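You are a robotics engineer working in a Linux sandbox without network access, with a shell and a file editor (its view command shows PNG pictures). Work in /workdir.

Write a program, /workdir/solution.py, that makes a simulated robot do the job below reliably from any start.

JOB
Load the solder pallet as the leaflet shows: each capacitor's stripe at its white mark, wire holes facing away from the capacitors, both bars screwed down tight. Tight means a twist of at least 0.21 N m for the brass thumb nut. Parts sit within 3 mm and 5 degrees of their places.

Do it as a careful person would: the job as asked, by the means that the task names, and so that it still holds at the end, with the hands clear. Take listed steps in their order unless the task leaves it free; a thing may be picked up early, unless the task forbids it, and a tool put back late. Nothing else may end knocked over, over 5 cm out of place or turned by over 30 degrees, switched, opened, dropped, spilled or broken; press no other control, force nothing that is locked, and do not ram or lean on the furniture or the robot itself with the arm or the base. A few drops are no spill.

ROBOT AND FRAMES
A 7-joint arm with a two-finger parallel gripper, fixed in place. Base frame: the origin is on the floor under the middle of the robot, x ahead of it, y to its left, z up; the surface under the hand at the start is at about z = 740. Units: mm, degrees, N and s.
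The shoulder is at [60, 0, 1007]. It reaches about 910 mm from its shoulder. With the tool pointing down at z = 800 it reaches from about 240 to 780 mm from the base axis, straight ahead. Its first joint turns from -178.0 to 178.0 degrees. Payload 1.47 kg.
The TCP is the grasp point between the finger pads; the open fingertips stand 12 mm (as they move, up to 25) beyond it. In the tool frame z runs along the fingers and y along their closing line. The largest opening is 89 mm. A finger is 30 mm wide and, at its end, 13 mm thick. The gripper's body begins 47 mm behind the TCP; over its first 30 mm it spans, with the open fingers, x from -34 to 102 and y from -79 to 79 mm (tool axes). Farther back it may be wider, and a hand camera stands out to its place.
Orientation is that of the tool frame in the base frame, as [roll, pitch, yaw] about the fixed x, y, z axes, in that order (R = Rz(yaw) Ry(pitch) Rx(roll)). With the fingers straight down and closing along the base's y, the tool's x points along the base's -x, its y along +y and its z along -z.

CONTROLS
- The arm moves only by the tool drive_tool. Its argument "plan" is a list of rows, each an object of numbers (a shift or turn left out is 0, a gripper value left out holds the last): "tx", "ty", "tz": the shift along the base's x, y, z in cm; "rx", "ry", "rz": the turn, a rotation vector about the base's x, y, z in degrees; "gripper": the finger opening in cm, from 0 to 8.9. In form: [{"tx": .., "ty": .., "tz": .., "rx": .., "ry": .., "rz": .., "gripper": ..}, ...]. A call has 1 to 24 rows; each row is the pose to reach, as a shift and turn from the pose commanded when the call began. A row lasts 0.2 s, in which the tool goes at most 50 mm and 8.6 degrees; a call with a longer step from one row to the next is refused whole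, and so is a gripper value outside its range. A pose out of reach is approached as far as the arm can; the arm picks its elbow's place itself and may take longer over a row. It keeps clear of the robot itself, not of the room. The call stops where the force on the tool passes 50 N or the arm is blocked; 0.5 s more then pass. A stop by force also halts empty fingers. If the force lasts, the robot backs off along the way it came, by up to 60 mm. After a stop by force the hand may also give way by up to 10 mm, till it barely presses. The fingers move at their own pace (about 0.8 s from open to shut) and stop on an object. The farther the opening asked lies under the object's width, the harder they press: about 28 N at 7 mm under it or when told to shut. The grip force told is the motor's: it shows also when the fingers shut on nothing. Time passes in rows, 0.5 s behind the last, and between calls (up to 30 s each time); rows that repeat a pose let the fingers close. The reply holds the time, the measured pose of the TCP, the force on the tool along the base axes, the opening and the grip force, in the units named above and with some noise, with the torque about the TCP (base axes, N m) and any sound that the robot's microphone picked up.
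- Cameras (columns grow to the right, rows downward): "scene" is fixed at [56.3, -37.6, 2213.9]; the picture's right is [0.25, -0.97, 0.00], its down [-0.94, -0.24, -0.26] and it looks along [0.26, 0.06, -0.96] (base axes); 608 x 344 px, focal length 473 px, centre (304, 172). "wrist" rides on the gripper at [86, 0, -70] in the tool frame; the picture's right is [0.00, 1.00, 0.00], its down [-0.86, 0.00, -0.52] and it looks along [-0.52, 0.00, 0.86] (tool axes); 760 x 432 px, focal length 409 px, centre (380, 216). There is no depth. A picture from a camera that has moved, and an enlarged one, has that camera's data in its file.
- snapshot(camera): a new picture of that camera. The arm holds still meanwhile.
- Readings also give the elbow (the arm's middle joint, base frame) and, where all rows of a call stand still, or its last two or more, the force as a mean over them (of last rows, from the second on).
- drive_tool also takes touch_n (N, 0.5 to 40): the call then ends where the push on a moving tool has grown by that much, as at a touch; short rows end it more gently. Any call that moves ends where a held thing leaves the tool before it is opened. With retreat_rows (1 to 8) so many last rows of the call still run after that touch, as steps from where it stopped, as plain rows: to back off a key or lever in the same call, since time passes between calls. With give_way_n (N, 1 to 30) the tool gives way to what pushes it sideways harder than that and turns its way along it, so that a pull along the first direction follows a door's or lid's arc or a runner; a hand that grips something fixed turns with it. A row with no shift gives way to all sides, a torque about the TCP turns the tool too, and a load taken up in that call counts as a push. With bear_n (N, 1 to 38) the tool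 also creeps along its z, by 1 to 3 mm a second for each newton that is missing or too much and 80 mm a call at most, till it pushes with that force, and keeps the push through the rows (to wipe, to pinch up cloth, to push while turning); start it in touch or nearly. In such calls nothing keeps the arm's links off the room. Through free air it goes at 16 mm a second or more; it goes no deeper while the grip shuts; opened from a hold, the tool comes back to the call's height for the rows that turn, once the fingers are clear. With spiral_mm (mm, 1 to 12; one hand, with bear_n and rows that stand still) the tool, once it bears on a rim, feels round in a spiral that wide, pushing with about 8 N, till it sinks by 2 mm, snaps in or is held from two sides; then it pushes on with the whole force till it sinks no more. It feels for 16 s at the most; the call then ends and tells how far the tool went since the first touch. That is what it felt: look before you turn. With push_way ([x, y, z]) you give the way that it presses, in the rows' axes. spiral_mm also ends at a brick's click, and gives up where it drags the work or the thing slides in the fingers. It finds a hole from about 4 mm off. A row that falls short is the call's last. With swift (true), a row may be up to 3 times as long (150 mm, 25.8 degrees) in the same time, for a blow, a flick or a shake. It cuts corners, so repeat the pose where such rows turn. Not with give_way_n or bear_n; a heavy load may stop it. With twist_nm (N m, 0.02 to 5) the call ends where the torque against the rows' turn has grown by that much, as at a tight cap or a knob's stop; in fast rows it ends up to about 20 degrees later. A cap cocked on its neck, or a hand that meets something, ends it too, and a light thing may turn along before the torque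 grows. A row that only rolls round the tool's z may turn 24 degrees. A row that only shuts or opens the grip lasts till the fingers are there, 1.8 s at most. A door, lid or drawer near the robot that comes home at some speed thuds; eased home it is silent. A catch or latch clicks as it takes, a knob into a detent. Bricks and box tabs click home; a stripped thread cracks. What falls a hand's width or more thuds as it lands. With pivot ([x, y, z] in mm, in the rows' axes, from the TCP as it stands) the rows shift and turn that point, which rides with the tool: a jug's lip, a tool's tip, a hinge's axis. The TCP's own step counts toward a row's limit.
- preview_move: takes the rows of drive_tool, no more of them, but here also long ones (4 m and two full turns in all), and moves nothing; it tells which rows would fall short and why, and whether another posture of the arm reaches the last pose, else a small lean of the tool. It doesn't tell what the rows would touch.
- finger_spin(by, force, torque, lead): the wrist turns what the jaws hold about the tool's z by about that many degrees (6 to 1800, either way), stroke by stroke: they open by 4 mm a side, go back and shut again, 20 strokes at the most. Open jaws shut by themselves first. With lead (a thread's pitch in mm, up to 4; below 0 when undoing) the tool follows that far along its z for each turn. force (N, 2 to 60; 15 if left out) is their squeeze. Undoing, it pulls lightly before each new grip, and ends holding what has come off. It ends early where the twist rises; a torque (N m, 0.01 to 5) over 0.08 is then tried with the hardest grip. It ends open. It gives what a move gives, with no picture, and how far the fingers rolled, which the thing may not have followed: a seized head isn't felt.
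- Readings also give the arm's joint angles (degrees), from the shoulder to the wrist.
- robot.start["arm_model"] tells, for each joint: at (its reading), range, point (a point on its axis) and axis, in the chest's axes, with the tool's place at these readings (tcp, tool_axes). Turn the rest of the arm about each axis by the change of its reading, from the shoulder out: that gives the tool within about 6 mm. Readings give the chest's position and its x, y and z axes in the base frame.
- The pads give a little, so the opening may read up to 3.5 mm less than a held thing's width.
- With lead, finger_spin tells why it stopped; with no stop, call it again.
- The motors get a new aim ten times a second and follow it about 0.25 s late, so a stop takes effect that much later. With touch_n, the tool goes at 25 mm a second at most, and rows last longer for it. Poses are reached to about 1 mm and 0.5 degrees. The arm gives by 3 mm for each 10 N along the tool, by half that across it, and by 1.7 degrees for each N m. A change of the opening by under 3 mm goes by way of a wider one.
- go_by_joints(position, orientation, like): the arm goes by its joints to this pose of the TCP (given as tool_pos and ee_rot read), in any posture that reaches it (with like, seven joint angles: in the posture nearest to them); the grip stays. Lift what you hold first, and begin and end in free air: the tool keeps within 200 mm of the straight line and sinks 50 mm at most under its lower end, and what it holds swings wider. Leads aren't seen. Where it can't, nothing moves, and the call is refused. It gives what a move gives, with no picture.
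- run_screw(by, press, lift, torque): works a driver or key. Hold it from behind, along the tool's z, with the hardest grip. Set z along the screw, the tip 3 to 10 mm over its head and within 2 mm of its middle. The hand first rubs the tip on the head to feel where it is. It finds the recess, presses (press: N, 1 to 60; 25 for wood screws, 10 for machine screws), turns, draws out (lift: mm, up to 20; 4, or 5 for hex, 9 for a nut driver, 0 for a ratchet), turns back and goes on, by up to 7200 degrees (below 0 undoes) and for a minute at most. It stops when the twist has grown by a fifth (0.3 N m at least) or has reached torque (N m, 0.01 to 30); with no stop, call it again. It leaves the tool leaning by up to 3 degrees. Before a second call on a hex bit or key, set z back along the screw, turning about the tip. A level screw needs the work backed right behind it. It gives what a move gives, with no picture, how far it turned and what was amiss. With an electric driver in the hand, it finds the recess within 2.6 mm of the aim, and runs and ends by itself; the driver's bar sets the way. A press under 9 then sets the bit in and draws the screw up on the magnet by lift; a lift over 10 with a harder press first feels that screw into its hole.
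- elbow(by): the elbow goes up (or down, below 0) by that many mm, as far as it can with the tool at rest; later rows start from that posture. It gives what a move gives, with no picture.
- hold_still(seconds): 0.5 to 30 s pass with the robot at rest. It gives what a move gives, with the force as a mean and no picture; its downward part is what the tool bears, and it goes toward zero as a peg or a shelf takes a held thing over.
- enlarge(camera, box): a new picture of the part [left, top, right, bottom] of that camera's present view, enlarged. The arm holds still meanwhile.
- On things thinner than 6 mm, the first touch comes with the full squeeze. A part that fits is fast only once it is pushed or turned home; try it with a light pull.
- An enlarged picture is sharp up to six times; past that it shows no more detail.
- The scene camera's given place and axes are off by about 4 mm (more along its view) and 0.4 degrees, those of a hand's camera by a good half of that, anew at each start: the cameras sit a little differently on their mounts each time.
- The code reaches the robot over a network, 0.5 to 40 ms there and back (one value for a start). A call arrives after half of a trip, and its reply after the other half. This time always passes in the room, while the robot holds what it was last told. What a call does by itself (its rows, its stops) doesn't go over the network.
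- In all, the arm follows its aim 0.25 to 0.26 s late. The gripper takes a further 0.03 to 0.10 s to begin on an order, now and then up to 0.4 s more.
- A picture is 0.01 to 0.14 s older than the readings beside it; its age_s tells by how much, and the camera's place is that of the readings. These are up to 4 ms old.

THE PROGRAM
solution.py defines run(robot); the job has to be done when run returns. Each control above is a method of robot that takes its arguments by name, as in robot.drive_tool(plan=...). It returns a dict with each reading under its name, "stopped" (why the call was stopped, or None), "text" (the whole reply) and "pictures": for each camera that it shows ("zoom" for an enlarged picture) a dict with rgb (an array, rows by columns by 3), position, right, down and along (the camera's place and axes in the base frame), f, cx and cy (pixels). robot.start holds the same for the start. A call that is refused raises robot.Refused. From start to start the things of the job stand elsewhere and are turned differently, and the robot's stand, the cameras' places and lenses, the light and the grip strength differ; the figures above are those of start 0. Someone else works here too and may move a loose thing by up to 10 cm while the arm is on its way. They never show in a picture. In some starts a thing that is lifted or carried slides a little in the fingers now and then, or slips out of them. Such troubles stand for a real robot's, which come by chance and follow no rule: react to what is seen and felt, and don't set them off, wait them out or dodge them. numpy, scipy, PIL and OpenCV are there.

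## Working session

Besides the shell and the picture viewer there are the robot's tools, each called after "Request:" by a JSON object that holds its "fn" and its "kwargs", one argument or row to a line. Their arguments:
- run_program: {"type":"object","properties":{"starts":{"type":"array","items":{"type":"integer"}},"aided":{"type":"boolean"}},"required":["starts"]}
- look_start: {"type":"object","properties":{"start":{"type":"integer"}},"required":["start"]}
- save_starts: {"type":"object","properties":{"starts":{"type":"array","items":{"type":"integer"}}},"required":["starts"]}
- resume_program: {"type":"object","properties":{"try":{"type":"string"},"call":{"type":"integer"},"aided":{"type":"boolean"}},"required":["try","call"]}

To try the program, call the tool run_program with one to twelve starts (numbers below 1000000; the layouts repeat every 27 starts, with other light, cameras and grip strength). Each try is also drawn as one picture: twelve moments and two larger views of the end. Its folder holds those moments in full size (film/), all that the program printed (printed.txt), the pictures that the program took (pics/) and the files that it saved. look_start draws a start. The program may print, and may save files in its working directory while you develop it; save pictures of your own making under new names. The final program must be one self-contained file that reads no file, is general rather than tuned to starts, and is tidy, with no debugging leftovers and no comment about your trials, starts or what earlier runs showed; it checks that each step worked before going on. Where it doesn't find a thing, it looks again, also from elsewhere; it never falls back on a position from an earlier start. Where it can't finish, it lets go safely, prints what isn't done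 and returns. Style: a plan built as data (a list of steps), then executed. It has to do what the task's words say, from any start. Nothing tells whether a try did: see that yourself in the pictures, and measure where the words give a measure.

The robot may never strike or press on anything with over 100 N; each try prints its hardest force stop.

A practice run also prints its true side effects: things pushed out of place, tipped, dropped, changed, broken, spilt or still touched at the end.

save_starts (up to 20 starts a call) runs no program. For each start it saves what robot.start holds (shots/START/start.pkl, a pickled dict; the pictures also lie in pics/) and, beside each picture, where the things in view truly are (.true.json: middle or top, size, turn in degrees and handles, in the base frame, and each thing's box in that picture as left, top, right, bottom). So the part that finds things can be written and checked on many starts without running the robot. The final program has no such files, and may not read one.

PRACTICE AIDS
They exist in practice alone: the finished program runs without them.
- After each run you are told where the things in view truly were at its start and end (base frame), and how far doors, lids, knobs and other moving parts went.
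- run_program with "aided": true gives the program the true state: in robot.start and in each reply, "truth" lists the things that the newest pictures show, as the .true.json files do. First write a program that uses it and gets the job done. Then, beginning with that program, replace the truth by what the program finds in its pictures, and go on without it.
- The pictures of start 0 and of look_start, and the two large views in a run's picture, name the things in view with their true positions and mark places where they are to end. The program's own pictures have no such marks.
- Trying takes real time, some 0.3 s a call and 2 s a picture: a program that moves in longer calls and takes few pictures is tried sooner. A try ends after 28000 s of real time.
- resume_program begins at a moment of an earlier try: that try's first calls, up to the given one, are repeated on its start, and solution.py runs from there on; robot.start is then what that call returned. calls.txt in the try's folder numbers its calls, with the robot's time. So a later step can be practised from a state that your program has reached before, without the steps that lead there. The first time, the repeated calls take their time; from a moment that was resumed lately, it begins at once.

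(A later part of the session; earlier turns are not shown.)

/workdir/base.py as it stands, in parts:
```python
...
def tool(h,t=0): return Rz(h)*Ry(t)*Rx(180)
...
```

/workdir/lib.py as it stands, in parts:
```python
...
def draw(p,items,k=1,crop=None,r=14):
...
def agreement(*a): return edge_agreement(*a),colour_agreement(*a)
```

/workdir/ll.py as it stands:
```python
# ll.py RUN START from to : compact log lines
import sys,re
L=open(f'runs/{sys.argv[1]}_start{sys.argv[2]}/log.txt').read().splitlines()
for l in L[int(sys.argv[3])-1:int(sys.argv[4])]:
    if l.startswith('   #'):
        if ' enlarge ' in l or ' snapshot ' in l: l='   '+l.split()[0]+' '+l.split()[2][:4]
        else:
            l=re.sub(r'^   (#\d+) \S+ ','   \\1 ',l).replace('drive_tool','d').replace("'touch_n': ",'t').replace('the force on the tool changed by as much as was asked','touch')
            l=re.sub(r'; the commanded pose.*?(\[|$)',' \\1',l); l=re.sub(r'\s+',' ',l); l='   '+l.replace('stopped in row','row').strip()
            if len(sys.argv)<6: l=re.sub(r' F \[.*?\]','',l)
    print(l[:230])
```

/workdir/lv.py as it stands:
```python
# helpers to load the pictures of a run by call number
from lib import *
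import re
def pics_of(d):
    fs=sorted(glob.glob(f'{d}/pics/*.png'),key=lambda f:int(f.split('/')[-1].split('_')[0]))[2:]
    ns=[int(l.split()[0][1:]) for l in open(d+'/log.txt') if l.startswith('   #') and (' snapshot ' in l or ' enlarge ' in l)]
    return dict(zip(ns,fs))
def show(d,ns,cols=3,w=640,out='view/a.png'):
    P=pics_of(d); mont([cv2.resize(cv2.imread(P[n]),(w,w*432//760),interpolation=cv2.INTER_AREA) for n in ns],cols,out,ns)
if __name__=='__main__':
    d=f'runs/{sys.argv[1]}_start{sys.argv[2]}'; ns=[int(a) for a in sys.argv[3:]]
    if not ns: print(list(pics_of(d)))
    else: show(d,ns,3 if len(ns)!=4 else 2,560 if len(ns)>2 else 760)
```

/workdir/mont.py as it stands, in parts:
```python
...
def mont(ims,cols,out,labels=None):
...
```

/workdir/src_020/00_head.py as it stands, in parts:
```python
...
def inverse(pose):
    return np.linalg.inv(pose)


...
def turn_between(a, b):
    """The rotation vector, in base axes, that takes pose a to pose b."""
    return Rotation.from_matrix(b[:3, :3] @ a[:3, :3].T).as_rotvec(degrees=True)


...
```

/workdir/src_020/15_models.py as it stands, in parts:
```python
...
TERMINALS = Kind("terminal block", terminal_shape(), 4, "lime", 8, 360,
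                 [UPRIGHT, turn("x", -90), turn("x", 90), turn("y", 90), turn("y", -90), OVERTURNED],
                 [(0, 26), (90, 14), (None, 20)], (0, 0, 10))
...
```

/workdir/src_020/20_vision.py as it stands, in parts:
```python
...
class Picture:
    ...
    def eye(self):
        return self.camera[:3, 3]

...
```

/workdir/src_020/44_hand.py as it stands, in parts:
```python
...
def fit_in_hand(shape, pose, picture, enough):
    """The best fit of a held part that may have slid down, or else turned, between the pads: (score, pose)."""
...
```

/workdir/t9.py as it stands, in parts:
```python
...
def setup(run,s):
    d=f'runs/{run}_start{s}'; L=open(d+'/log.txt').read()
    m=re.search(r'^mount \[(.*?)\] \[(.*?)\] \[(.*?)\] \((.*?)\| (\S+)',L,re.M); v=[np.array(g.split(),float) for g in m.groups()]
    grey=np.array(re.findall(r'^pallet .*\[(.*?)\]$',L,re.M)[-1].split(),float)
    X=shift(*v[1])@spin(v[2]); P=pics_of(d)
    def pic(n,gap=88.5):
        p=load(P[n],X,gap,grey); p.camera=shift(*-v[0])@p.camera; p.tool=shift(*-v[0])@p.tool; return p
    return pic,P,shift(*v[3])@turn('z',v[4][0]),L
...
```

Request:
{"fn": "run_program", "kwargs": {
  "starts": [81,86,89,90,91,92,93,94,95,97,99,102]
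}}

```text
start 81: the program ran to its end; ended at 1265 s after 568 calls; force stops 0; side effects: none; picture: runs/020_start81/film.png
truly, at the start (base frame, mm): small circuit board middle [371.0, -371.0, 753.0], turned -74.0 degrees; small circuit board middle [401.0, -216.0, 753.0], turned -98.0 degrees; small circuit board middle [497.0, -423.0, 753.0], turned -99.0 degrees; small circuit board middle [511.0, -223.0, 753.0], turned 86.0 degrees; blue power relay middle [669.0, 437.0, 755.0], turned 100.0 degrees; blue power relay middle [405.0, 469.0, 755.0], turned -66.0 degrees; black power relay middle [319.0, 387.0, 755.0], turned -26.0 degrees; black power relay middle [451.0, 306.0, 767.0], turned 33.0 degrees; capacitor middle [597.0, 303.0, 767.0], turned -70.0 degrees; capacitor middle [577.0, 220.0, 767.0], turned -147.0 degrees; capacitor middle [518.0, 290.0, 767.0], turned 82.0 degrees; capacitor middle [368.0, 243.0, 767.0], turned -49.0 degrees; terminal block middle [478.0, 471.0, 750.0], turned -164.0 degrees; terminal block middle [642.0, -7.0, 750.0], turned 77.0 degrees; terminal block middle [660.0, 41.0, 750.0], turned -140.0 degrees; terminal block middle [544.0, 473.0, 750.0], turned -173.0 degrees
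truly, at the end (base frame, mm): small circuit board middle [421.0, -48.0, 764.0], turned -90.0 degrees; small circuit board middle [533.0, -49.0, 764.0], turned -90.0 degrees; small circuit board middle [421.0, 89.0, 764.0], turned -90.0 degrees; small circuit board middle [533.0, 89.0, 764.0], turned -90.0 degrees; blue power relay middle [533.0, -12.0, 768.0], turned -90.0 degrees; blue power relay middle [533.0, 127.0, 768.0], turned 90.0 degrees; black power relay middle [421.0, -11.0, 768.0], turned 90.0 degrees; black power relay middle [421.0, 127.0, 768.0], turned -89.0 degrees; capacitor middle [439.0, -87.0, 768.0], turned -91.0 degrees; capacitor middle [551.0, 51.0, 768.0], turned -91.0 degrees; capacitor middle [439.0, 51.0, 768.0], turned -91.0 degrees; capacitor middle [551.0, -88.0, 768.0], turned -90.0 degrees; terminal block middle [396.0, 51.0, 763.0], turned -90.0 degrees; terminal block middle [508.0, 51.0, 763.0], turned -90.0 degrees; terminal block middle [508.0, -88.0, 763.0], turned -90.0 degrees; terminal block middle [396.0, -87.0, 763.0], turned -90.0 degrees

start 86: the program ran to its end; ended at 1894 s after 923 calls; force stops 0; side effects: none; picture: runs/020_start86/film.png
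truly, at the start (base frame, mm): small circuit board middle [369.0, -529.0, 753.0], turned 77.0 degrees; small circuit board middle [382.0, -331.0, 753.0], turned -95.0 degrees; small circuit board middle [505.0, -479.0, 753.0], turned -94.0 degrees; small circuit board middle [496.0, -328.0, 753.0], turned -93.0 degrees; blue power relay middle [605.0, 360.0, 755.0], turned -114.0 degrees; blue power relay middle [733.0, 292.0, 755.0], turned -17.0 degrees; black power relay middle [432.0, 346.0, 755.0], turned 163.0 degrees; black power relay middle [708.0, 220.0, 755.0], turned 84.0 degrees; capacitor middle [597.0, 201.0, 767.0], turned -70.0 degrees; capacitor middle [543.0, 131.0, 767.0], turned -94.0 degrees; capacitor middle [439.0, 122.0, 767.0], turned -48.0 degrees; capacitor middle [329.0, 110.0, 755.0], turned 122.0 degrees; terminal block middle [341.0, 321.0, 750.0], turned 37.0 degrees; terminal block middle [386.0, 191.0, 762.0], turned 165.0 degrees; terminal block middle [649.0, 61.0, 750.0], turned 34.0 degrees; terminal block middle [384.0, 150.0, 762.0], turned -21.0 degrees
truly, at the end (base frame, mm): small circuit board middle [421.0, -149.0, 764.0], turned -90.0 degrees; small circuit board middle [533.0, -149.0, 764.0], turned -90.0 degrees; small circuit board middle [421.0, -11.0, 764.0], turned -90.0 degrees; small circuit board middle [532.0, -11.0, 764.0], turned -90.0 degrees; blue power relay middle [533.0, -112.0, 768.0], turned 90.0 degrees; blue power relay middle [533.0, 27.0, 768.0], turned 90.0 degrees; black power relay middle [421.0, -111.0, 768.0], turned -90.0 degrees; black power relay middle [421.0, 26.0, 768.0], turned -90.0 degrees; capacitor middle [439.0, -50.0, 768.0], turned -91.0 degrees; capacitor middle [550.0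, -189.0, 768.0], turned -90.0 degrees; capacitor middle [551.0, -51.0, 768.0], turned -90.0 degrees; capacitor middle [439.0, -189.0, 768.0], turned -90.0 degrees; terminal block middle [396.0, -189.0, 763.0], turned -90.0 degrees; terminal block middle [396.0, -51.0, 763.0], turned -90.0 degrees; terminal block middle [507.0, -50.0, 763.0], turned -89.0 degrees; terminal block middle [507.0, -188.0, 763.0], turned -90.0 degrees

start 89: the program ran to its end; ended at 1803 s after 815 calls; force stops 0; side effects: none; picture: runs/020_start89/film.png
truly, at the start (base frame, mm): small circuit board middle [427.0, -483.0, 753.0], turned -112.0 degrees; small circuit board middle [424.0, -301.0, 753.0], turned -92.0 degrees; small circuit board middle [557.0, -442.0, 753.0], turned -96.0 degrees; small circuit board middle [533.0, -277.0, 753.0], turned -91.0 degrees; blue power relay middle [510.0, 431.0, 755.0], turned -20.0 degrees; blue power relay middle [391.0, 407.0, 755.0], turned -6.0 degrees; black power relay middle [497.0, 332.0, 767.0], turned 180.0 degrees; black power relay middle [776.0, 367.0, 755.0], turned 90.0 degrees; capacitor middle [717.0, 138.0, 755.0], turned 36.0 degrees; capacitor middle [604.0, 239.0, 767.0], turned -68.0 degrees; capacitor middle [525.0, 248.0, 767.0], turned -99.0 degrees; capacitor middle [448.0, 183.0, 767.0], turned 113.0 degrees; terminal block middle [684.0, 263.0, 762.0], turned 114.0 degrees; terminal block middle [688.0, 180.0, 762.0], turned 28.0 degrees; terminal block middle [568.0, 408.0, 750.0], turned -103.0 degrees; terminal block middle [707.0, -39.0, 750.0], turned 119.0 degrees
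truly, at the end (base frame, mm): small circuit board middle [470.0, -98.0, 764.0], turned -90.0 degrees; small circuit board middle [583.0, -99.0, 764.0], turned -90.0 degrees; small circuit board middle [471.0, 39.0, 764.0], turned -90.0 degrees; small circuit board middle [583.0, 39.0, 764.0], turned -90.0 degrees; blue power relay middle [583.0, -60.0, 768.0], turned 90.0 degrees; blue power relay middle [583.0, 77.0, 768.0], turned 90.0 degrees; black power relay middle [471.0, 76.0, 768.0], turned -90.0 degrees; black power relay middle [470.0, -60.0, 768.0], turned -90.0 degrees; capacitor middle [600.0, -137.0, 768.0], turned -91.0 degrees; capacitor middle [488.0, -137.0, 768.0], turned -90.0 degrees; capacitor middle [489.0, -1.0, 768.0], turned -90.0 degrees; capacitor middle [601.0, 0.0, 768.0], turned -91.0 degrees; terminal block middle [447.0, -1.0, 763.0], turned -90.0 degrees; terminal block middle [558.0, -138.0, 763.0], turned -90.0 degrees; terminal block middle [445.0, -137.0, 763.0], turned -90.0 degrees; terminal block middle [558.0, 0.0, 763.0], turned -91.0 degrees

start 90: the program ran to its end; ended at 786 s after 462 calls; force stops 0; side effects: terminal is still touched; picture: runs/020_start90/film.png
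truly, at the start (base frame, mm): small circuit board middle [431.0, -399.0, 753.0], turned -86.0 degrees; small circuit board middle [432.0, -242.0, 753.0], turned -93.0 degrees; small circuit board middle [533.0, -362.0, 753.0], turned -90.0 degrees; small circuit board middle [540.0, -217.0, 753.0], turned -93.0 degrees; blue power relay middle [440.0, 384.0, 767.0], turned -180.0 degrees; blue power relay middle [673.0, 391.0, 767.0], turned 85.0 degrees; black power relay middle [635.0, 451.0, 755.0], turned -116.0 degrees; black power relay middle [486.0, 477.0, 755.0], turned -23.0 degrees; capacitor middle [683.0, 171.0, 755.0], turned 30.0 degrees; capacitor middle [592.0, 311.0, 767.0], turned -125.0 degrees; capacitor middle [551.0, 298.0, 767.0], turned 2.0 degrees; capacitor middle [443.0, 294.0, 767.0], turned 96.0 degrees; terminal block middle [605.0, 237.0, 762.0], turned -134.0 degrees; terminal block middle [714.0, 442.0, 750.0], turned -30.0 degrees; terminal block middle [787.0, 275.0, 750.0], turned 129.0 degrees; terminal block middle [398.0, 445.0, 750.0], turned 66.0 degrees
truly, at the end (base frame, mm): small circuit board middle [471.0, -49.0, 764.0], turned -90.0 degrees; small circuit board middle [583.0, -49.0, 764.0], turned -90.0 degrees; small circuit board middle [472.0, 89.0, 764.0], turned -90.0 degrees; small circuit board middle [584.0, 89.0, 764.0], turned -90.0 degrees; blue power relay middle [584.0, 128.0, 768.0], turned 90.0 degrees; blue power relay middle [583.0, -11.0, 768.0], turned -90.0 degrees; black power relay middle [472.0, 128.0, 768.0], turned 90.0 degrees; black power relay middle [471.0, -12.0, 768.0], turned 89.0 degrees; capacitor middle [602.0, 50.0, 768.0], turned -91.0 degrees; capacitor middle [488.0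, -89.0, 768.0], turned -87.0 degrees; capacitor middle [601.0, -88.0, 768.0], turned -89.0 degrees; capacitor middle [490.0, 50.0, 768.0], turned -90.0 degrees; terminal block middle [559.0, 50.0, 763.0], turned -90.0 degrees; terminal block middle [493.0, -214.0, 796.0], turned 30.0 degrees; terminal block middle [558.0, -88.0, 763.0], turned -90.0 degrees; terminal block middle [446.0, 50.0, 763.0], turned -90.0 degrees
Stopped: no terminal block could be put on the near right board.
Not done: put a terminal block on the near right board; check the parts on the boards; put a bar on the left posts; put a bar on the right posts; put a thumb nut on the left stud; screw down the nut on the left stud; put a thumb nut on the right stud; screw down the nut on the right stud; take the hand away.
The hand is not clear: there is no free spot for the terminal block.

start 91: the program ran to its end; ended at 2208 s after 983 calls; force stops 0; side effects: none; picture: runs/020_start91/film.png
truly, at the start (base frame, mm): small circuit board middle [334.0, -287.0, 753.0], turned -89.0 degrees; small circuit board middle [312.0, -117.0, 753.0], turned -88.0 degrees; small circuit board middle [474.0, -288.0, 753.0], turned -80.0 degrees; small circuit board middle [440.0, -125.0, 753.0], turned -103.0 degrees; blue power relay middle [290.0, 551.0, 755.0], turned -98.0 degrees; blue power relay middle [644.0, 304.0, 755.0], turned 84.0 degrees; black power relay middle [418.0, 559.0, 755.0], turned 23.0 degrees; black power relay middle [540.0, 563.0, 755.0], turned -107.0 degrees; capacitor middle [553.0, 411.0, 767.0], turned -70.0 degrees; capacitor middle [492.0, 411.0, 767.0], turned -125.0 degrees; capacitor middle [407.0, 421.0, 767.0], turned 91.0 degrees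; capacitor middle [322.0, 424.0, 767.0], turned 122.0 degrees; terminal block middle [281.0, 334.0, 750.0], turned 106.0 degrees; terminal block middle [653.0, 380.0, 750.0], turned 177.0 degrees; terminal block middle [649.0, 136.0, 750.0], turned -143.0 degrees; terminal block middle [275.0, 251.0, 750.0], turned -105.0 degrees
truly, at the end (base frame, mm): small circuit board middle [370.0, 189.0, 764.0], turned -90.0 degrees; small circuit board middle [483.0, 51.0, 764.0], turned -90.0 degrees; small circuit board middle [371.0, 52.0, 764.0], turned -90.0 degrees; small circuit board middle [483.0, 190.0, 764.0], turned -90.0 degrees; blue power relay middle [484.0, 89.0, 768.0], turned -89.0 degrees; blue power relay middle [482.0, 228.0, 768.0], turned -90.0 degrees; black power relay middle [370.0, 227.0, 768.0], turned -90.0 degrees; black power relay middle [372.0, 91.0, 768.0], turned -88.0 degrees; capacitor middle [388.0, 150.0, 768.0], turned -92.0 degrees; capacitor middle [501.0, 151.0, 768.0], turned -92.0 degrees; capacitor middle [502.0, 12.0, 768.0], turned -93.0 degrees; capacitor middle [390.0, 13.0, 768.0], turned -90.0 degrees; terminal block middle [345.0, 150.0, 763.0], turned -90.0 degrees; terminal block middle [347.0, 13.0, 763.0], turned -90.0 degrees; terminal block middle [458.0, 12.0, 763.0], turned -90.0 degrees; terminal block middle [457.0, 150.0, 763.0], turned -90.0 degrees

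start 92: the program ran to its end; ended at 1188 s after 544 calls; force stops 0; side effects: none; picture: runs/020_start92/film.png
truly, at the start (base frame, mm): small circuit board middle [313.0, -507.0, 753.0], turned -76.0 degrees; small circuit board middle [328.0, -303.0, 753.0], turned -100.0 degrees; small circuit board middle [442.0, -422.0, 753.0], turned -94.0 degrees; small circuit board middle [444.0, -271.0, 753.0], turned -80.0 degrees; blue power relay middle [285.0, 398.0, 755.0], turned -115.0 degrees; blue power relay middle [573.0, 397.0, 755.0], turned 85.0 degrees; black power relay middle [353.0, 335.0, 767.0], turned -179.0 degrees; black power relay middle [412.0, 256.0, 767.0], turned -94.0 degrees; capacitor middle [579.0, 134.0, 755.0], turned -87.0 degrees; capacitor middle [534.0, 310.0, 767.0], turned 3.0 degrees; capacitor middle [501.0, 263.0, 767.0], turned -71.0 degrees; capacitor middle [364.0, 199.0, 767.0], turned 127.0 degrees; terminal block middle [264.0, 153.0, 750.0], turned -38.0 degrees; terminal block middle [621.0, 132.0, 750.0], turned -13.0 degrees; terminal block middle [357.0, 415.0, 750.0], turned -47.0 degrees; terminal block middle [671.0, -95.0, 750.0], turned 18.0 degrees
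truly, at the end (base frame, mm): small circuit board middle [371.0, -99.0, 764.0], turned -90.0 degrees; small circuit board middle [483.0, -99.0, 764.0], turned -90.0 degrees; small circuit board middle [371.0, 40.0, 764.0], turned -90.0 degrees; small circuit board middle [483.0, 39.0, 764.0], turned -90.0 degrees; black power relay middle [372.0, -60.0, 768.0], turned 90.0 degrees; black power relay middle [372.0, 77.0, 768.0], turned 90.0 degrees; capacitor middle [389.0, -137.0, 768.0], turned -90.0 degrees; capacitor middle [390.0, 0.0, 768.0], turned -90.0 degrees; terminal block middle [347.0, 0.0, 763.0], turned -90.0 degrees; terminal block middle [346.0, -138.0, 763.0], turned -90.0 degrees; hold-down bar middle [428.0, -61.0, 789.0], turned -90.0 degrees; hold-down bar middle [426.0, 78.0, 789.0], turned 90.0 degrees; brass thumb nut middle [427.0, -61.0, 805.0], turned 71.0 degrees; brass thumb nut middle [427.0, 77.0, 805.0], turned -49.0 degrees; solder pallet middle [427.0, -30.0, 774.0], turned -90.0 degrees; white lane tray middle [462.0, 265.0, 750.0], turned -90.0 degrees

start 93: the program ran to its end; ended at 1345 s after 677 calls; force stops 0; side effects: none; picture: runs/020_start93/film.png
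truly, at the start (base frame, mm): small circuit board middle [371.0, -313.0, 753.0], turned -89.0 degrees; small circuit board middle [388.0, -171.0, 753.0], turned -87.0 degrees; small circuit board middle [480.0, -323.0, 753.0], turned -94.0 degrees; small circuit board middle [498.0, -172.0, 753.0], turned -83.0 degrees; blue power relay middle [456.0, 529.0, 755.0], turned 146.0 degrees; blue power relay middle [590.0, 524.0, 755.0], turned 150.0 degrees; black power relay middle [379.0, 508.0, 755.0], turned -20.0 degrees; black power relay middle [627.0, 289.0, 767.0], turned 71.0 degrees; capacitor middle [596.0, 356.0, 767.0], turned 28.0 degrees; capacitor middle [546.0, 358.0, 767.0], turned -126.0 degrees; capacitor middle [458.0, 302.0, 767.0], turned -159.0 degrees; capacitor middle [334.0, 297.0, 755.0], turned 98.0 degrees; terminal block middle [442.0, 420.0, 762.0], turned -152.0 degrees; terminal block middle [699.0, 294.0, 750.0], turned 138.0 degrees; terminal block middle [321.0, 251.0, 750.0], turned -47.0 degrees; terminal block middle [699.0, 191.0, 750.0], turned -74.0 degrees
truly, at the end (base frame, mm): small circuit board middle [421.0, 0.0, 764.0], turned -90.0 degrees; small circuit board middle [534.0, 2.0, 764.0], turned -90.0 degrees; small circuit board middle [421.0, 139.0, 764.0], turned -91.0 degrees; small circuit board middle [533.0, 139.0, 764.0], turned -90.0 degrees; blue power relay middle [533.0, 176.0, 768.0], turned -90.0 degrees; blue power relay middle [534.0, 40.0, 768.0], turned -90.0 degrees; black power relay middle [421.0, 38.0, 768.0], turned 90.0 degrees; black power relay middle [422.0, 177.0, 768.0], turned -91.0 degrees; capacitor middle [439.0, -38.0, 768.0], turned -89.0 degrees; capacitor middle [438.0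, 100.0, 768.0], turned -91.0 degrees; capacitor middle [551.0, 100.0, 768.0], turned -91.0 degrees; capacitor middle [552.0, -38.0, 768.0], turned -89.0 degrees; terminal block middle [396.0, -39.0, 763.0], turned -90.0 degrees; terminal block middle [396.0, 100.0, 763.0], turned -91.0 degrees; terminal block middle [508.0, 99.0, 763.0], turned -90.0 degrees; terminal block middle [509.0, -37.0, 763.0], turned -90.0 degrees

start 94: the program ran to its end; ended at 1365 s after 622 calls; force stops 0; side effects: none; picture: runs/020_start94/film.png
truly, at the start (base frame, mm): small circuit board middle [371.0, -490.0, 753.0], turned 79.0 degrees; small circuit board middle [382.0, -335.0, 753.0], turned -77.0 degrees; small circuit board middle [508.0, -510.0, 753.0], turned -87.0 degrees; small circuit board middle [501.0, -316.0, 753.0], turned -90.0 degrees; blue power relay middle [389.0, 373.0, 755.0], turned 43.0 degrees; blue power relay middle [705.0, 75.0, 755.0], turned -41.0 degrees; black power relay middle [451.0, 284.0, 767.0], turned -180.0 degrees; black power relay middle [510.0, 353.0, 755.0], turned -93.0 degrees; capacitor middle [583.0, 281.0, 767.0], turned -105.0 degrees; capacitor middle [560.0, 209.0, 767.0], turned 12.0 degrees; capacitor middle [510.0, 198.0, 767.0], turned 155.0 degrees; capacitor middle [420.0, 142.0, 767.0], turned -92.0 degrees; terminal block middle [309.0, 206.0, 750.0], turned -85.0 degrees; terminal block middle [686.0, 300.0, 750.0], turned 13.0 degrees; terminal block middle [613.0, 350.0, 750.0], turned -51.0 degrees; terminal block middle [488.0, 153.0, 762.0], turned -72.0 degrees
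truly, at the end (base frame, mm): small circuit board middle [420.0, -11.0, 764.0], turned -90.0 degrees; small circuit board middle [533.0, -150.0, 764.0], turned -90.0 degrees; small circuit board middle [421.0, -149.0, 764.0], turned -90.0 degrees; small circuit board middle [532.0, -11.0, 764.0], turned -90.0 degrees; blue power relay middle [533.0, -112.0, 768.0], turned -90.0 degrees; blue power relay middle [533.0, 27.0, 768.0], turned -90.0 degrees; black power relay middle [420.0, 28.0, 768.0], turned 90.0 degrees; black power relay middle [421.0, -111.0, 768.0], turned 90.0 degrees; capacitor middle [440.0, -188.0, 768.0], turned -90.0 degrees; capacitor middle [551.0, -189.0, 768.0], turned -88.0 degrees; capacitor middle [439.0, -50.0, 768.0], turned -91.0 degrees; capacitor middle [551.0, -50.0, 768.0], turned -91.0 degrees; terminal block middle [507.0, -189.0, 763.0], turned -90.0 degrees; terminal block middle [396.0, -50.0, 763.0], turned -90.0 degrees; terminal block middle [396.0, -188.0, 763.0], turned -91.0 degrees; terminal block middle [507.0, -49.0, 763.0], turned -89.0 degrees

start 95: the program ran to its end; ended at 1426 s after 675 calls; force stops 0; side effects: none; picture: runs/020_start95/film.png
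truly, at the start (base frame, mm): small circuit board middle [419.0, -461.0, 753.0], turned -77.0 degrees; small circuit board middle [422.0, -288.0, 753.0], turned -102.0 degrees; small circuit board middle [536.0, -425.0, 753.0], turned -95.0 degrees; small circuit board middle [543.0, -272.0, 753.0], turned -92.0 degrees; blue power relay middle [463.0, 404.0, 755.0], turned -13.0 degrees; blue power relay middle [365.0, 179.0, 755.0], turned 29.0 degrees; black power relay middle [677.0, 398.0, 755.0], turned 66.0 degrees; black power relay middle [669.0, 332.0, 767.0], turned -180.0 degrees; capacitor middle [614.0, 260.0, 767.0], turned 140.0 degrees; capacitor middle [540.0, 180.0, 767.0], turned -77.0 degrees; capacitor middle [517.0, 259.0, 767.0], turned -30.0 degrees; capacitor middle [456.0, 258.0, 767.0], turned -100.0 degrees; terminal block middle [759.0, 311.0, 750.0], turned 96.0 degrees; terminal block middle [741.0, -70.0, 750.0], turned 159.0 degrees; terminal block middle [690.0, 63.0, 750.0], turned -71.0 degrees; terminal block middle [577.0, 392.0, 750.0], turned 161.0 degrees
truly, at the end (base frame, mm): small circuit board middle [471.0, -100.0, 764.0], turned -90.0 degrees; small circuit board middle [583.0, -99.0, 764.0], turned -90.0 degrees; small circuit board middle [471.0, 38.0, 764.0], turned -90.0 degrees; small circuit board middle [583.0, 39.0, 764.0], turned -90.0 degrees; blue power relay middle [583.0, -61.0, 768.0], turned 90.0 degrees; blue power relay middle [583.0, 77.0, 768.0], turned -91.0 degrees; black power relay middle [471.0, -61.0, 768.0], turned -90.0 degrees; black power relay middle [471.0, 76.0, 768.0], turned -90.0 degrees; capacitor middle [489.0, -139.0, 768.0], turned -91.0 degrees; capacitor middle [600.0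, -1.0, 768.0], turned -91.0 degrees; capacitor middle [601.0, -138.0, 768.0], turned -91.0 degrees; capacitor middle [488.0, 0.0, 768.0], turned -90.0 degrees; terminal block middle [445.0, -1.0, 763.0], turned -90.0 degrees; terminal block middle [558.0, 0.0, 763.0], turned -90.0 degrees; terminal block middle [446.0, -139.0, 763.0], turned -90.0 degrees; hold-down bar middle [526.0, -61.0, 789.0], turned -90.0 degrees

start 97: the program ran to its end; ended at 1391 s after 642 calls; force stops 0; side effects: none; picture: runs/020_start97/film.png
truly, at the start (base frame, mm): small circuit board middle [338.0, -393.0, 753.0], turned -93.0 degrees; small circuit board middle [324.0, -220.0, 753.0], turned -91.0 degrees; small circuit board middle [444.0, -404.0, 753.0], turned -90.0 degrees; small circuit board middle [432.0, -249.0, 753.0], turned -98.0 degrees; blue power relay middle [280.0, 452.0, 755.0], turned -23.0 degrees; blue power relay middle [653.0, 429.0, 755.0], turned 120.0 degrees; black power relay middle [401.0, 384.0, 767.0], turned -180.0 degrees; black power relay middle [671.0, 277.0, 755.0], turned -30.0 degrees; capacitor middle [527.0, 262.0, 767.0], turned -142.0 degrees; capacitor middle [492.0, 311.0, 767.0], turned -125.0 degrees; capacitor middle [460.0, 256.0, 767.0], turned -115.0 degrees; capacitor middle [358.0, 223.0, 767.0], turned -76.0 degrees; terminal block middle [497.0, 447.0, 750.0], turned 176.0 degrees; terminal block middle [581.0, -33.0, 750.0], turned 118.0 degrees; terminal block middle [268.0, 363.0, 750.0], turned -147.0 degrees; terminal block middle [289.0, 231.0, 750.0], turned 129.0 degrees
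truly, at the end (base frame, mm): small circuit board middle [370.0, 89.0, 764.0], turned -90.0 degrees; small circuit board middle [482.0, 90.0, 764.0], turned -90.0 degrees; small circuit board middle [370.0, -49.0, 764.0], turned -90.0 degrees; small circuit board middle [482.0, -49.0, 764.0], turned -90.0 degrees; blue power relay middle [482.0, 128.0, 768.0], turned 90.0 degrees; blue power relay middle [482.0, -11.0, 768.0], turned -90.0 degrees; black power relay middle [370.0, -11.0, 768.0], turned 90.0 degrees; black power relay middle [370.0, 128.0, 768.0], turned 90.0 degrees; capacitor middle [388.0, 51.0, 768.0], turned -91.0 degrees; capacitor middle [388.0, -88.0, 768.0], turned -90.0 degrees; capacitor middle [500.0, -88.0, 768.0], turned -90.0 degrees; capacitor middle [500.0, 50.0, 768.0], turned -90.0 degrees; terminal block middle [345.0, -88.0, 763.0], turned -90.0 degrees; terminal block middle [457.0, 51.0, 763.0], turned -90.0 degrees; terminal block middle [344.0, 50.0, 763.0], turned -90.0 degrees; terminal block middle [457.0, -88.0, 763.0], turned -90.0 degrees

start 99: the program ran to its end; ended at 1336 s after 627 calls; force stops 0; side effects: none; picture: runs/020_start99/film.png
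truly, at the start (base frame, mm): small circuit board middle [370.0, -408.0, 753.0], turned -70.0 degrees; small circuit board middle [375.0, -143.0, 753.0], turned 1.0 degrees; small circuit board middle [491.0, -357.0, 753.0], turned -95.0 degrees; small circuit board middle [492.0, -170.0, 753.0], turned -87.0 degrees; blue power relay middle [517.0, 520.0, 755.0], turned -93.0 degrees; blue power relay middle [585.0, 440.0, 767.0], turned 89.0 degrees; black power relay middle [435.0, 520.0, 755.0], turned 21.0 degrees; black power relay middle [706.0, 400.0, 755.0], turned 91.0 degrees; capacitor middle [597.0, 356.0, 767.0], turned -69.0 degrees; capacitor middle [527.0, 297.0, 767.0], turned 94.0 degrees; capacitor middle [443.0, 355.0, 767.0], turned 167.0 degrees; capacitor middle [320.0, 341.0, 755.0], turned -104.0 degrees; terminal block middle [732.0, 311.0, 750.0], turned -7.0 degrees; terminal block middle [608.0, 402.0, 762.0], turned -1.0 degrees; terminal block middle [419.0, 299.0, 762.0], turned -20.0 degrees; terminal block middle [608.0, 499.0, 750.0], turned -52.0 degrees
truly, at the end (base frame, mm): small circuit board middle [421.0, 1.0, 764.0], turned -90.0 degrees; small circuit board middle [533.0, 138.0, 764.0], turned -90.0 degrees; small circuit board middle [421.0, 139.0, 764.0], turned -90.0 degrees; small circuit board middle [533.0, 1.0, 764.0], turned -90.0 degrees; blue power relay middle [534.0, 40.0, 768.0], turned 90.0 degrees; blue power relay middle [533.0, 176.0, 768.0], turned -90.0 degrees; black power relay middle [421.0, 38.0, 768.0], turned -90.0 degrees; black power relay middle [422.0, 177.0, 768.0], turned -90.0 degrees; capacitor middle [440.0, 100.0, 768.0], turned -88.0 degrees; capacitor middle [551.0, 100.0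, 768.0], turned -90.0 degrees; capacitor middle [551.0, -37.0, 768.0], turned -89.0 degrees; capacitor middle [440.0, -39.0, 768.0], turned -90.0 degrees; terminal block middle [509.0, -38.0, 763.0], turned -90.0 degrees; terminal block middle [396.0, 101.0, 763.0], turned -90.0 degrees; terminal block middle [509.0, 99.0, 763.0], turned -90.0 degrees; terminal block middle [397.0, -38.0, 763.0], turned -90.0 degrees

start 102: the program ran to its end; ended at 1321 s after 603 calls; force stops 0; side effects: none; picture: runs/020_start102/film.png
truly, at the start (base frame, mm): small circuit board middle [385.0, -417.0, 753.0], turned -85.0 degrees; small circuit board middle [363.0, -272.0, 753.0], turned 3.0 degrees; small circuit board middle [498.0, -415.0, 753.0], turned -89.0 degrees; small circuit board middle [497.0, -259.0, 753.0], turned -88.0 degrees; blue power relay middle [414.0, 257.0, 767.0], turned -159.0 degrees; blue power relay middle [745.0, 228.0, 755.0], turned -3.0 degrees; black power relay middle [461.0, 429.0, 755.0], turned -42.0 degrees; black power relay middle [616.0, 184.0, 767.0], turned 71.0 degrees; capacitor middle [639.0, 133.0, 755.0], turned -34.0 degrees; capacitor middle [568.0, 267.0, 767.0], turned -18.0 degrees; capacitor middle [470.0, 272.0, 767.0], turned 143.0 degrees; capacitor middle [436.0, 199.0, 767.0], turned 114.0 degrees; terminal block middle [327.0, 409.0, 750.0], turned 150.0 degrees; terminal block middle [328.0, 292.0, 750.0], turned -174.0 degrees; terminal block middle [566.0, 325.0, 762.0], turned 176.0 degrees; terminal block middle [655.0, 264.0, 762.0], turned 31.0 degrees
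truly, at the end (base frame, mm): small circuit board middle [420.0, -99.0, 764.0], turned -90.0 degrees; small circuit board middle [533.0, -99.0, 764.0], turned -90.0 degrees; small circuit board middle [421.0, 40.0, 764.0], turned -90.0 degrees; small circuit board middle [533.0, 39.0, 764.0], turned -90.0 degrees; blue power relay middle [533.0, 76.0, 768.0], turned 90.0 degrees; blue power relay middle [533.0, -61.0, 768.0], turned 90.0 degrees; black power relay middle [421.0, -60.0, 768.0], turned 90.0 degrees; black power relay middle [422.0, 77.0, 768.0], turned -90.0 degrees; capacitor middle [551.0, -1.0, 768.0], turned -90.0 degrees; capacitor middle [438.0, -137.0, 768.0], turned -90.0 degrees; capacitor middle [439.0, 1.0, 768.0], turned -90.0 degrees; capacitor middle [552.0, -138.0, 768.0], turned -90.0 degrees; terminal block middle [395.0, -138.0, 763.0], turned -90.0 degrees; terminal block middle [508.0, -139.0, 763.0], turned -90.0 degrees; terminal block middle [397.0, 0.0, 763.0], turned -90.0 degrees; terminal block middle [508.0, -1.0, 763.0], turned -90.0 degrees
```

```bash
cd /workdir; cat rl.py; for s in 81 86 89 90 91 92 93 94 95 97 99 102; do echo "== $s: $(grep -c TROUBLE runs/020_start$s/log.txt) troubles, $(grep -c SLID runs/020_start$s/log.txt) slid, cpu $(grep STEP runs/020_start$s/log.txt | tail -n 1 | awk '{print $NF}')"; grep -h "TROUBLE\|UNREACHED\|no way\|FOLLOW" runs/020_start$s/log.txt | cut -c1-110 | sort | uniq -c | sort -rn | head -n 12; done
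```

```text
# rl.py RUN [start..]: summary of the logs of a run
import sys,glob,re
run=sys.argv[1]
for d in sorted(glob.glob(f'runs/{run}_start*'),key=lambda d:int(d.split('start')[1])):
    s=d.split('start')[1]
    if len(sys.argv)>2 and s not in sys.argv[2:]: continue
    try: L=open(d+'/log.txt').read().splitlines()
    except Exception: print(s,'no log'); continue
    steps=[l for l in L if l.startswith('STEP')]; calls=[l for l in L if l.startswith('   #')]
    ins=[int(l.split()[1]) for l in L if l.startswith('  insert')]
    print(f'== {s}: steps {len(steps)} last "{steps[-1][5:]}" calls {len(calls)} retries {sum(i>0 for i in ins)} slid {sum("SLID" in l for l in L)} study {sum(l.startswith("  study") for l in L)}')
    n=0;st=''
    for i,l in enumerate(L):
        if l.startswith('   #'): n=l.split()[0]
        if l.startswith('STEP'): st=l[5:].split(' cpu')[0].replace('put a ','').replace('its seat on the ','')
        if l.startswith('TROUBLE') or 'SLID' in l: print('    ',i+1,n,st,'|',l[:150].strip())
== 81: 1 troubles, 0 slid, cpu 142.49
      1 TROUBLE the fingers did not shut on the board
== 86: 5 troubles, 3 slid, cpu 279.75
      2 TROUBLE the arm was stopped in row 8: the held thing left the tool; the commanded pose is now the measured one
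      1 TROUBLE the arm was stopped in row 17: the held thing left the tool; the commanded pose is now the measured on
      1 TROUBLE the arm was stopped in row 16: the held thing left the tool; the commanded pose is now the measured on
      1 TROUBLE the arm was stopped in row 15: the held thing left the tool; the commanded pose is now the measured on
== 89: 5 troubles, 4 slid, cpu 359.71
      2 TROUBLE the arm was stopped in row 11: the held thing left the tool; the commanded pose is now the measured on
      1 TROUBLE the fingers did not shut on the terminal block
      1 TROUBLE the arm was stopped in row 9: the held thing left the tool; the commanded pose is now the measured one
      1 TROUBLE the arm was stopped in row 13: the held thing left the tool; the commanded pose is now the measured on
== 90: 17 troubles, 3 slid, cpu 123.93
     15 TROUBLE there is no free spot for the terminal block
      1 TROUBLE the terminal block has turned too far in the fingers
      1 TROUBLE the arm was stopped in row 7: the held thing left the tool; the commanded pose is now the measured one
== 91: 8 troubles, 10 slid, cpu 348.92
      2 TROUBLE the blue relay has turned too far in the fingers
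      2 TROUBLE the arm was stopped in row 18: the held thing left the tool; the commanded pose is now the measured on
      1 TROUBLE the thumb nut is not where it was seen
      1 TROUBLE the board is not where it was seen
      1 TROUBLE the arm was stopped in row 22: the held thing left the tool; the commanded pose is now the measured on
      1 TROUBLE the arm was stopped in row 10: the held thing left the tool; the commanded pose is now the measured on
== 92: 0 troubles, 0 slid, cpu 147.29
== 93: 1 troubles, 1 slid, cpu 147.41
      1 TROUBLE the fingers did not shut on the terminal block
== 94: 3 troubles, 1 slid, cpu 177.62
      2 TROUBLE the arm was stopped in row 8: the held thing left the tool; the commanded pose is now the measured one
      1 TROUBLE the arm was stopped in row 14: the held thing left the tool; the commanded pose is now the measured on
== 95: 0 troubles, 0 slid, cpu 202.04
== 97: 0 troubles, 0 slid, cpu 160.30
== 99: 0 troubles, 3 slid, cpu 152.41
== 102: 1 troubles, 0 slid, cpu 176.02
      1 TROUBLE the fingers did not shut on the black relay
```

```bash
cd /workdir && python rl.py 020 90 91 81 102 93 | cut -c1-170 | awk '!seen[$0]++' | head -n 50; n=$(grep -n "turned too far" runs/020_start90/log.txt | head -n 1 | cut -d: -f1); python ll.py 020 90 $((n-28)) $((n+3)) | cut -c1-330
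```

```text
== 81: steps 26 last "take the hand away cpu 142.49" calls 568 retries 0 slid 0 study 0
     134 #78 board on the near left pocket | TROUBLE the fingers did not shut on the board
== 90: steps 18 last "put a terminal block on the near right board cpu 123.93" calls 462 retries 1 slid 3 study 1
     165 #97 board on the near right pocket | TROUBLE the arm was stopped in row 7: the held thing left the tool; the commanded pose is now the measured one
     512 #328 capacitor on the near right board | SLID
     549 #352 terminal block on the far left board | SLID
     703 #462 terminal block on the near right board | SLID
     704 #462 terminal block on the near right board | TROUBLE the terminal block has turned too far in the fingers
     705 #462 terminal block on the near right board | TROUBLE there is no free spot for the terminal block
     706 #462 terminal block on the near right board | TROUBLE there is no free spot for the terminal block
     707 #462 terminal block on the near right board | TROUBLE there is no free spot for the terminal block
     708 #462 terminal block on the near right board | TROUBLE there is no free spot for the terminal block
     709 #462 terminal block on the near right board | TROUBLE there is no free spot for the terminal block
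     710 #462 terminal block on the near right board | TROUBLE there is no free spot for the terminal block
     711 #462 terminal block on the near right board | TROUBLE there is no free spot for the terminal block
     712 #462 terminal block on the near right board | TROUBLE there is no free spot for the terminal block
     713 #462 terminal block on the near right board | TROUBLE there is no free spot for the terminal block
     714 #462 terminal block on the near right board | TROUBLE there is no free spot for the terminal block
     715 #462 terminal block on the near right board | TROUBLE there is no free spot for the terminal block
     716 #462 terminal block on the near right board | TROUBLE there is no free spot for the terminal block
     717 #462 terminal block on the near right board | TROUBLE there is no free spot for the terminal block
     718 #462 terminal block on the near right board | TROUBLE there is no free spot for the terminal block
     719 #462 terminal block on the near right board | TROUBLE there is no free spot for the terminal block
== 91: steps 26 last "take the hand away cpu 348.92" calls 983 retries 8 slid 10 study 7
     101 #55 board on the far right pocket | TROUBLE the arm was stopped in row 18: the held thing left the tool; the commanded pose is now the measured one
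     135 #74 board on the far right pocket | SLID
     157 #88 board on the near left pocket | TROUBLE the board is not where it was seen
     311 #196 blue relay on the far right board | TROUBLE the arm was stopped in row 22: the held thing left the tool; the commanded pose is now the measured one
     452 #295 black relay on the near right board | SLID
     473 #310 black relay on the near right board | TROUBLE the arm was stopped in row 18: the held thing left the tool; the commanded pose is now the measured one
     500 #327 black relay on the near right board | SLID
     544 #358 capacitor on the far left board | SLID
     581 #381 capacitor on the far right board | SLID
     618 #404 capacitor on the near left board | SLID
     785 #519 terminal block on the near left board | SLID
     940 #632 check the parts on the boards | SLID
     941 #632 check the parts on the boards | TROUBLE the blue relay has turned too far in the fingers
     987 #669 check the parts on the boards | SLID
     988 #669 check the parts on the boards | TROUBLE the blue relay has turned too far in the fingers
     1025 #695 check the parts on the boards | SLID
     1125 #751 check the parts on the boards | TROUBLE the arm was stopped in row 10: the held thing left the tool; the commanded pose is now the measured one
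     1311 #882 thumb nut on the left stud | TROUBLE the thumb nut is not where it was seen
== 93: steps 26 last "take the hand away cpu 147.41" calls 677 retries 9 slid 1 study 0
     634 #418 terminal block on the far right board | TROUBLE the fingers did not shut on the terminal block
     1002 #652 thumb nut on the right stud | SLID
== 102: steps 26 last "take the hand away cpu 176.02" calls 603 retries 1 slid 0 study 1
     339 #221 black relay on the near right board | TROUBLE the fingers did not shut on the black relay
   #445 enla
  examine terminal block 0.75 (446.5 50.2 752.6 | -90.3 lean 0.0) free -0.11 (446.0 49.8 753.0 | -89.8 lean 1.7)
  sits the near left board [ 0.1  -0.61  0.  ] [-0.   -0.   -0.24]
STEP put a terminal block on the near right board cpu 123.93
  move 11.65 26 (710.7 435.1 772.6 | -119.3 lean 30.0) -> (490.0 -217.2 772.6 | -90.0 lean 30.0)
   #446 preview_move 4 (448.7 44.8 845.8 | -90.4 lean 0.5) gap 22.00 F None q [0] every row is in reach
   #447 preview_move 3 (448.7 44.8 845.8 | -90.4 lean 0.5) gap 22.00 F None q [0] every row is in reach
   #448 d 2 (448.0 44.5 850.0 | -90.4 lean 0.5) gap 22.00 q [ 6 -4 0 143 1 42 96]
   #449 d 17 (694.9 410.2 824.6 | -119.0 lean 30.0) gap 60.30 q [ 25 51 8 76 19 29 133]
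   #450 enla
  examine terminal block 0.58 (716.7 445.8 740.0 | 150.1 lean 0.0) free 0.02 (716.3 445.1 740.2 | 150.1 lean 1.1)
  sits the near right board [270.39 534.06 -12.6 ] [   0.      0.   -119.93]
  move 11.18 26 (715.3 443.3 775.1 | -119.9 lean 30.0) -> (491.5 -212.5 775.1 | -60.0 lean 30.0)
   #451 preview_move 2 (694.9 410.2 824.6 | -119.0 lean 30.0) gap 60.30 F None q [0] every row is in reach
   #452 preview_move 5 (694.9 410.2 824.6 | -119.0 lean 30.0) gap 60.30 F None q [0] every row is in reach
   #453 d 8 (714.4 443.2 793.4 | -120.2 lean 29.7) gap 34.10 q [ 29 62 5 60 18 33 137]
   #454 d 3 (716.3 442.6 793.1 | -120.2 lean 29.7) gap 34.10 q [ 29 63 5 59 18 34 138]
   #455 d 3 (715.4 443.7 793.7 | -120.2 lean 29.7) gap 34.10 q [ 29 63 5 59 18 33 138]
   #456 d 5 {t6} (714.7 443.5 776.3 | -120.2 lean 29.7) gap 34.10 q [ 29 64 6 59 18 32 137]
   #457 d 2 (714.7 443.0 775.6 | -120.2 lean 29.7) gap 26.00 q [ 29 64 6 59 18 32 137]
   #458 enla
  in hand 0.64 [-2.04  0.21  0.85] [-0.    0.   -0.05]
   #459 d 3 (714.8 442.9 782.8 | -120.2 lean 29.7) gap 26.00 q [ 29 64 5 60 18 32 137]
   #460 d 24 (528.9 -105.4 860.3 | -70.2 lean 27.9) gap 26.00 q [-30 24 10 104 17 72 41]
   #461 d 10 (492.9 -213.1 821.3 | -60.3 lean 29.8) gap 26.00 q [-37 33 6 95 11 78 24]
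   #462 enla
  hold 0.44 0.53 5.09 [ 5.61  0.03 -1.68] [-0.  15.9  0. ] was [ 0.    0.87 -0.5  12.58  1.   -0.    0.    0.13 -0.   -0.5  -0.87 33.5 ]
  SLID
TROUBLE the terminal block has turned too far in the fingers
TROUBLE there is no free spot for the terminal block
TROUBLE there is no free spot for the terminal block
TROUBLE there is no free spot for the terminal block
```

```bash
cd /workdir && export OMP_NUM_THREADS=1 OPENBLAS_NUM_THREADS=1 && cat > t25.py <<'E'
from t9 import *
pic,P,pal,L=setup('020',90)
pose=np.eye(4); pose[:3]=np.array([0.,0.87,-0.5,12.58,1.,-0.,0.,0.13,-0.,-0.5,-0.87,33.5]).reshape(3,4); pose[:3,:3]=Rotation.from_matrix(pose[:3,:3]).as_matrix()
ims=[]
for n in (458,462):
    p=pic(n,26); T=p.tool@pose; sh=TERMINALS.shape
    s,F=fit_in_hand(sh,T,p,.9)
    print(n,agreement(sh,T,[p]),agreement(sh,F,[p]),(inverse(p.tool)@F-pose)[:3,3],turn_between(T,F)@p.tool[:3,:3])
    ims+=[draw(p,[],1),draw(p,[(sh,T)],1),draw(p,[(sh,F)],1)]
mont(ims,3,'view/a.png')
E
python t25.py
```

```text
458 (0.6588687202009397, 0.4558832347393036) (0.6720034700711661, 0.608144998550415) [ 1.0748001   0.00147142 -1.00528946] [ 7.93680659e-10  6.10020764e+00 -1.84111465e-09]
462 (0.6261086689795036, 0.5753971338272095) (0.8368641072098159, 0.7551981210708618) [ 5.52342817  0.01721085 -1.77253987] [-8.03508661e-10  1.60976866e+01  5.10732963e-10]
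```

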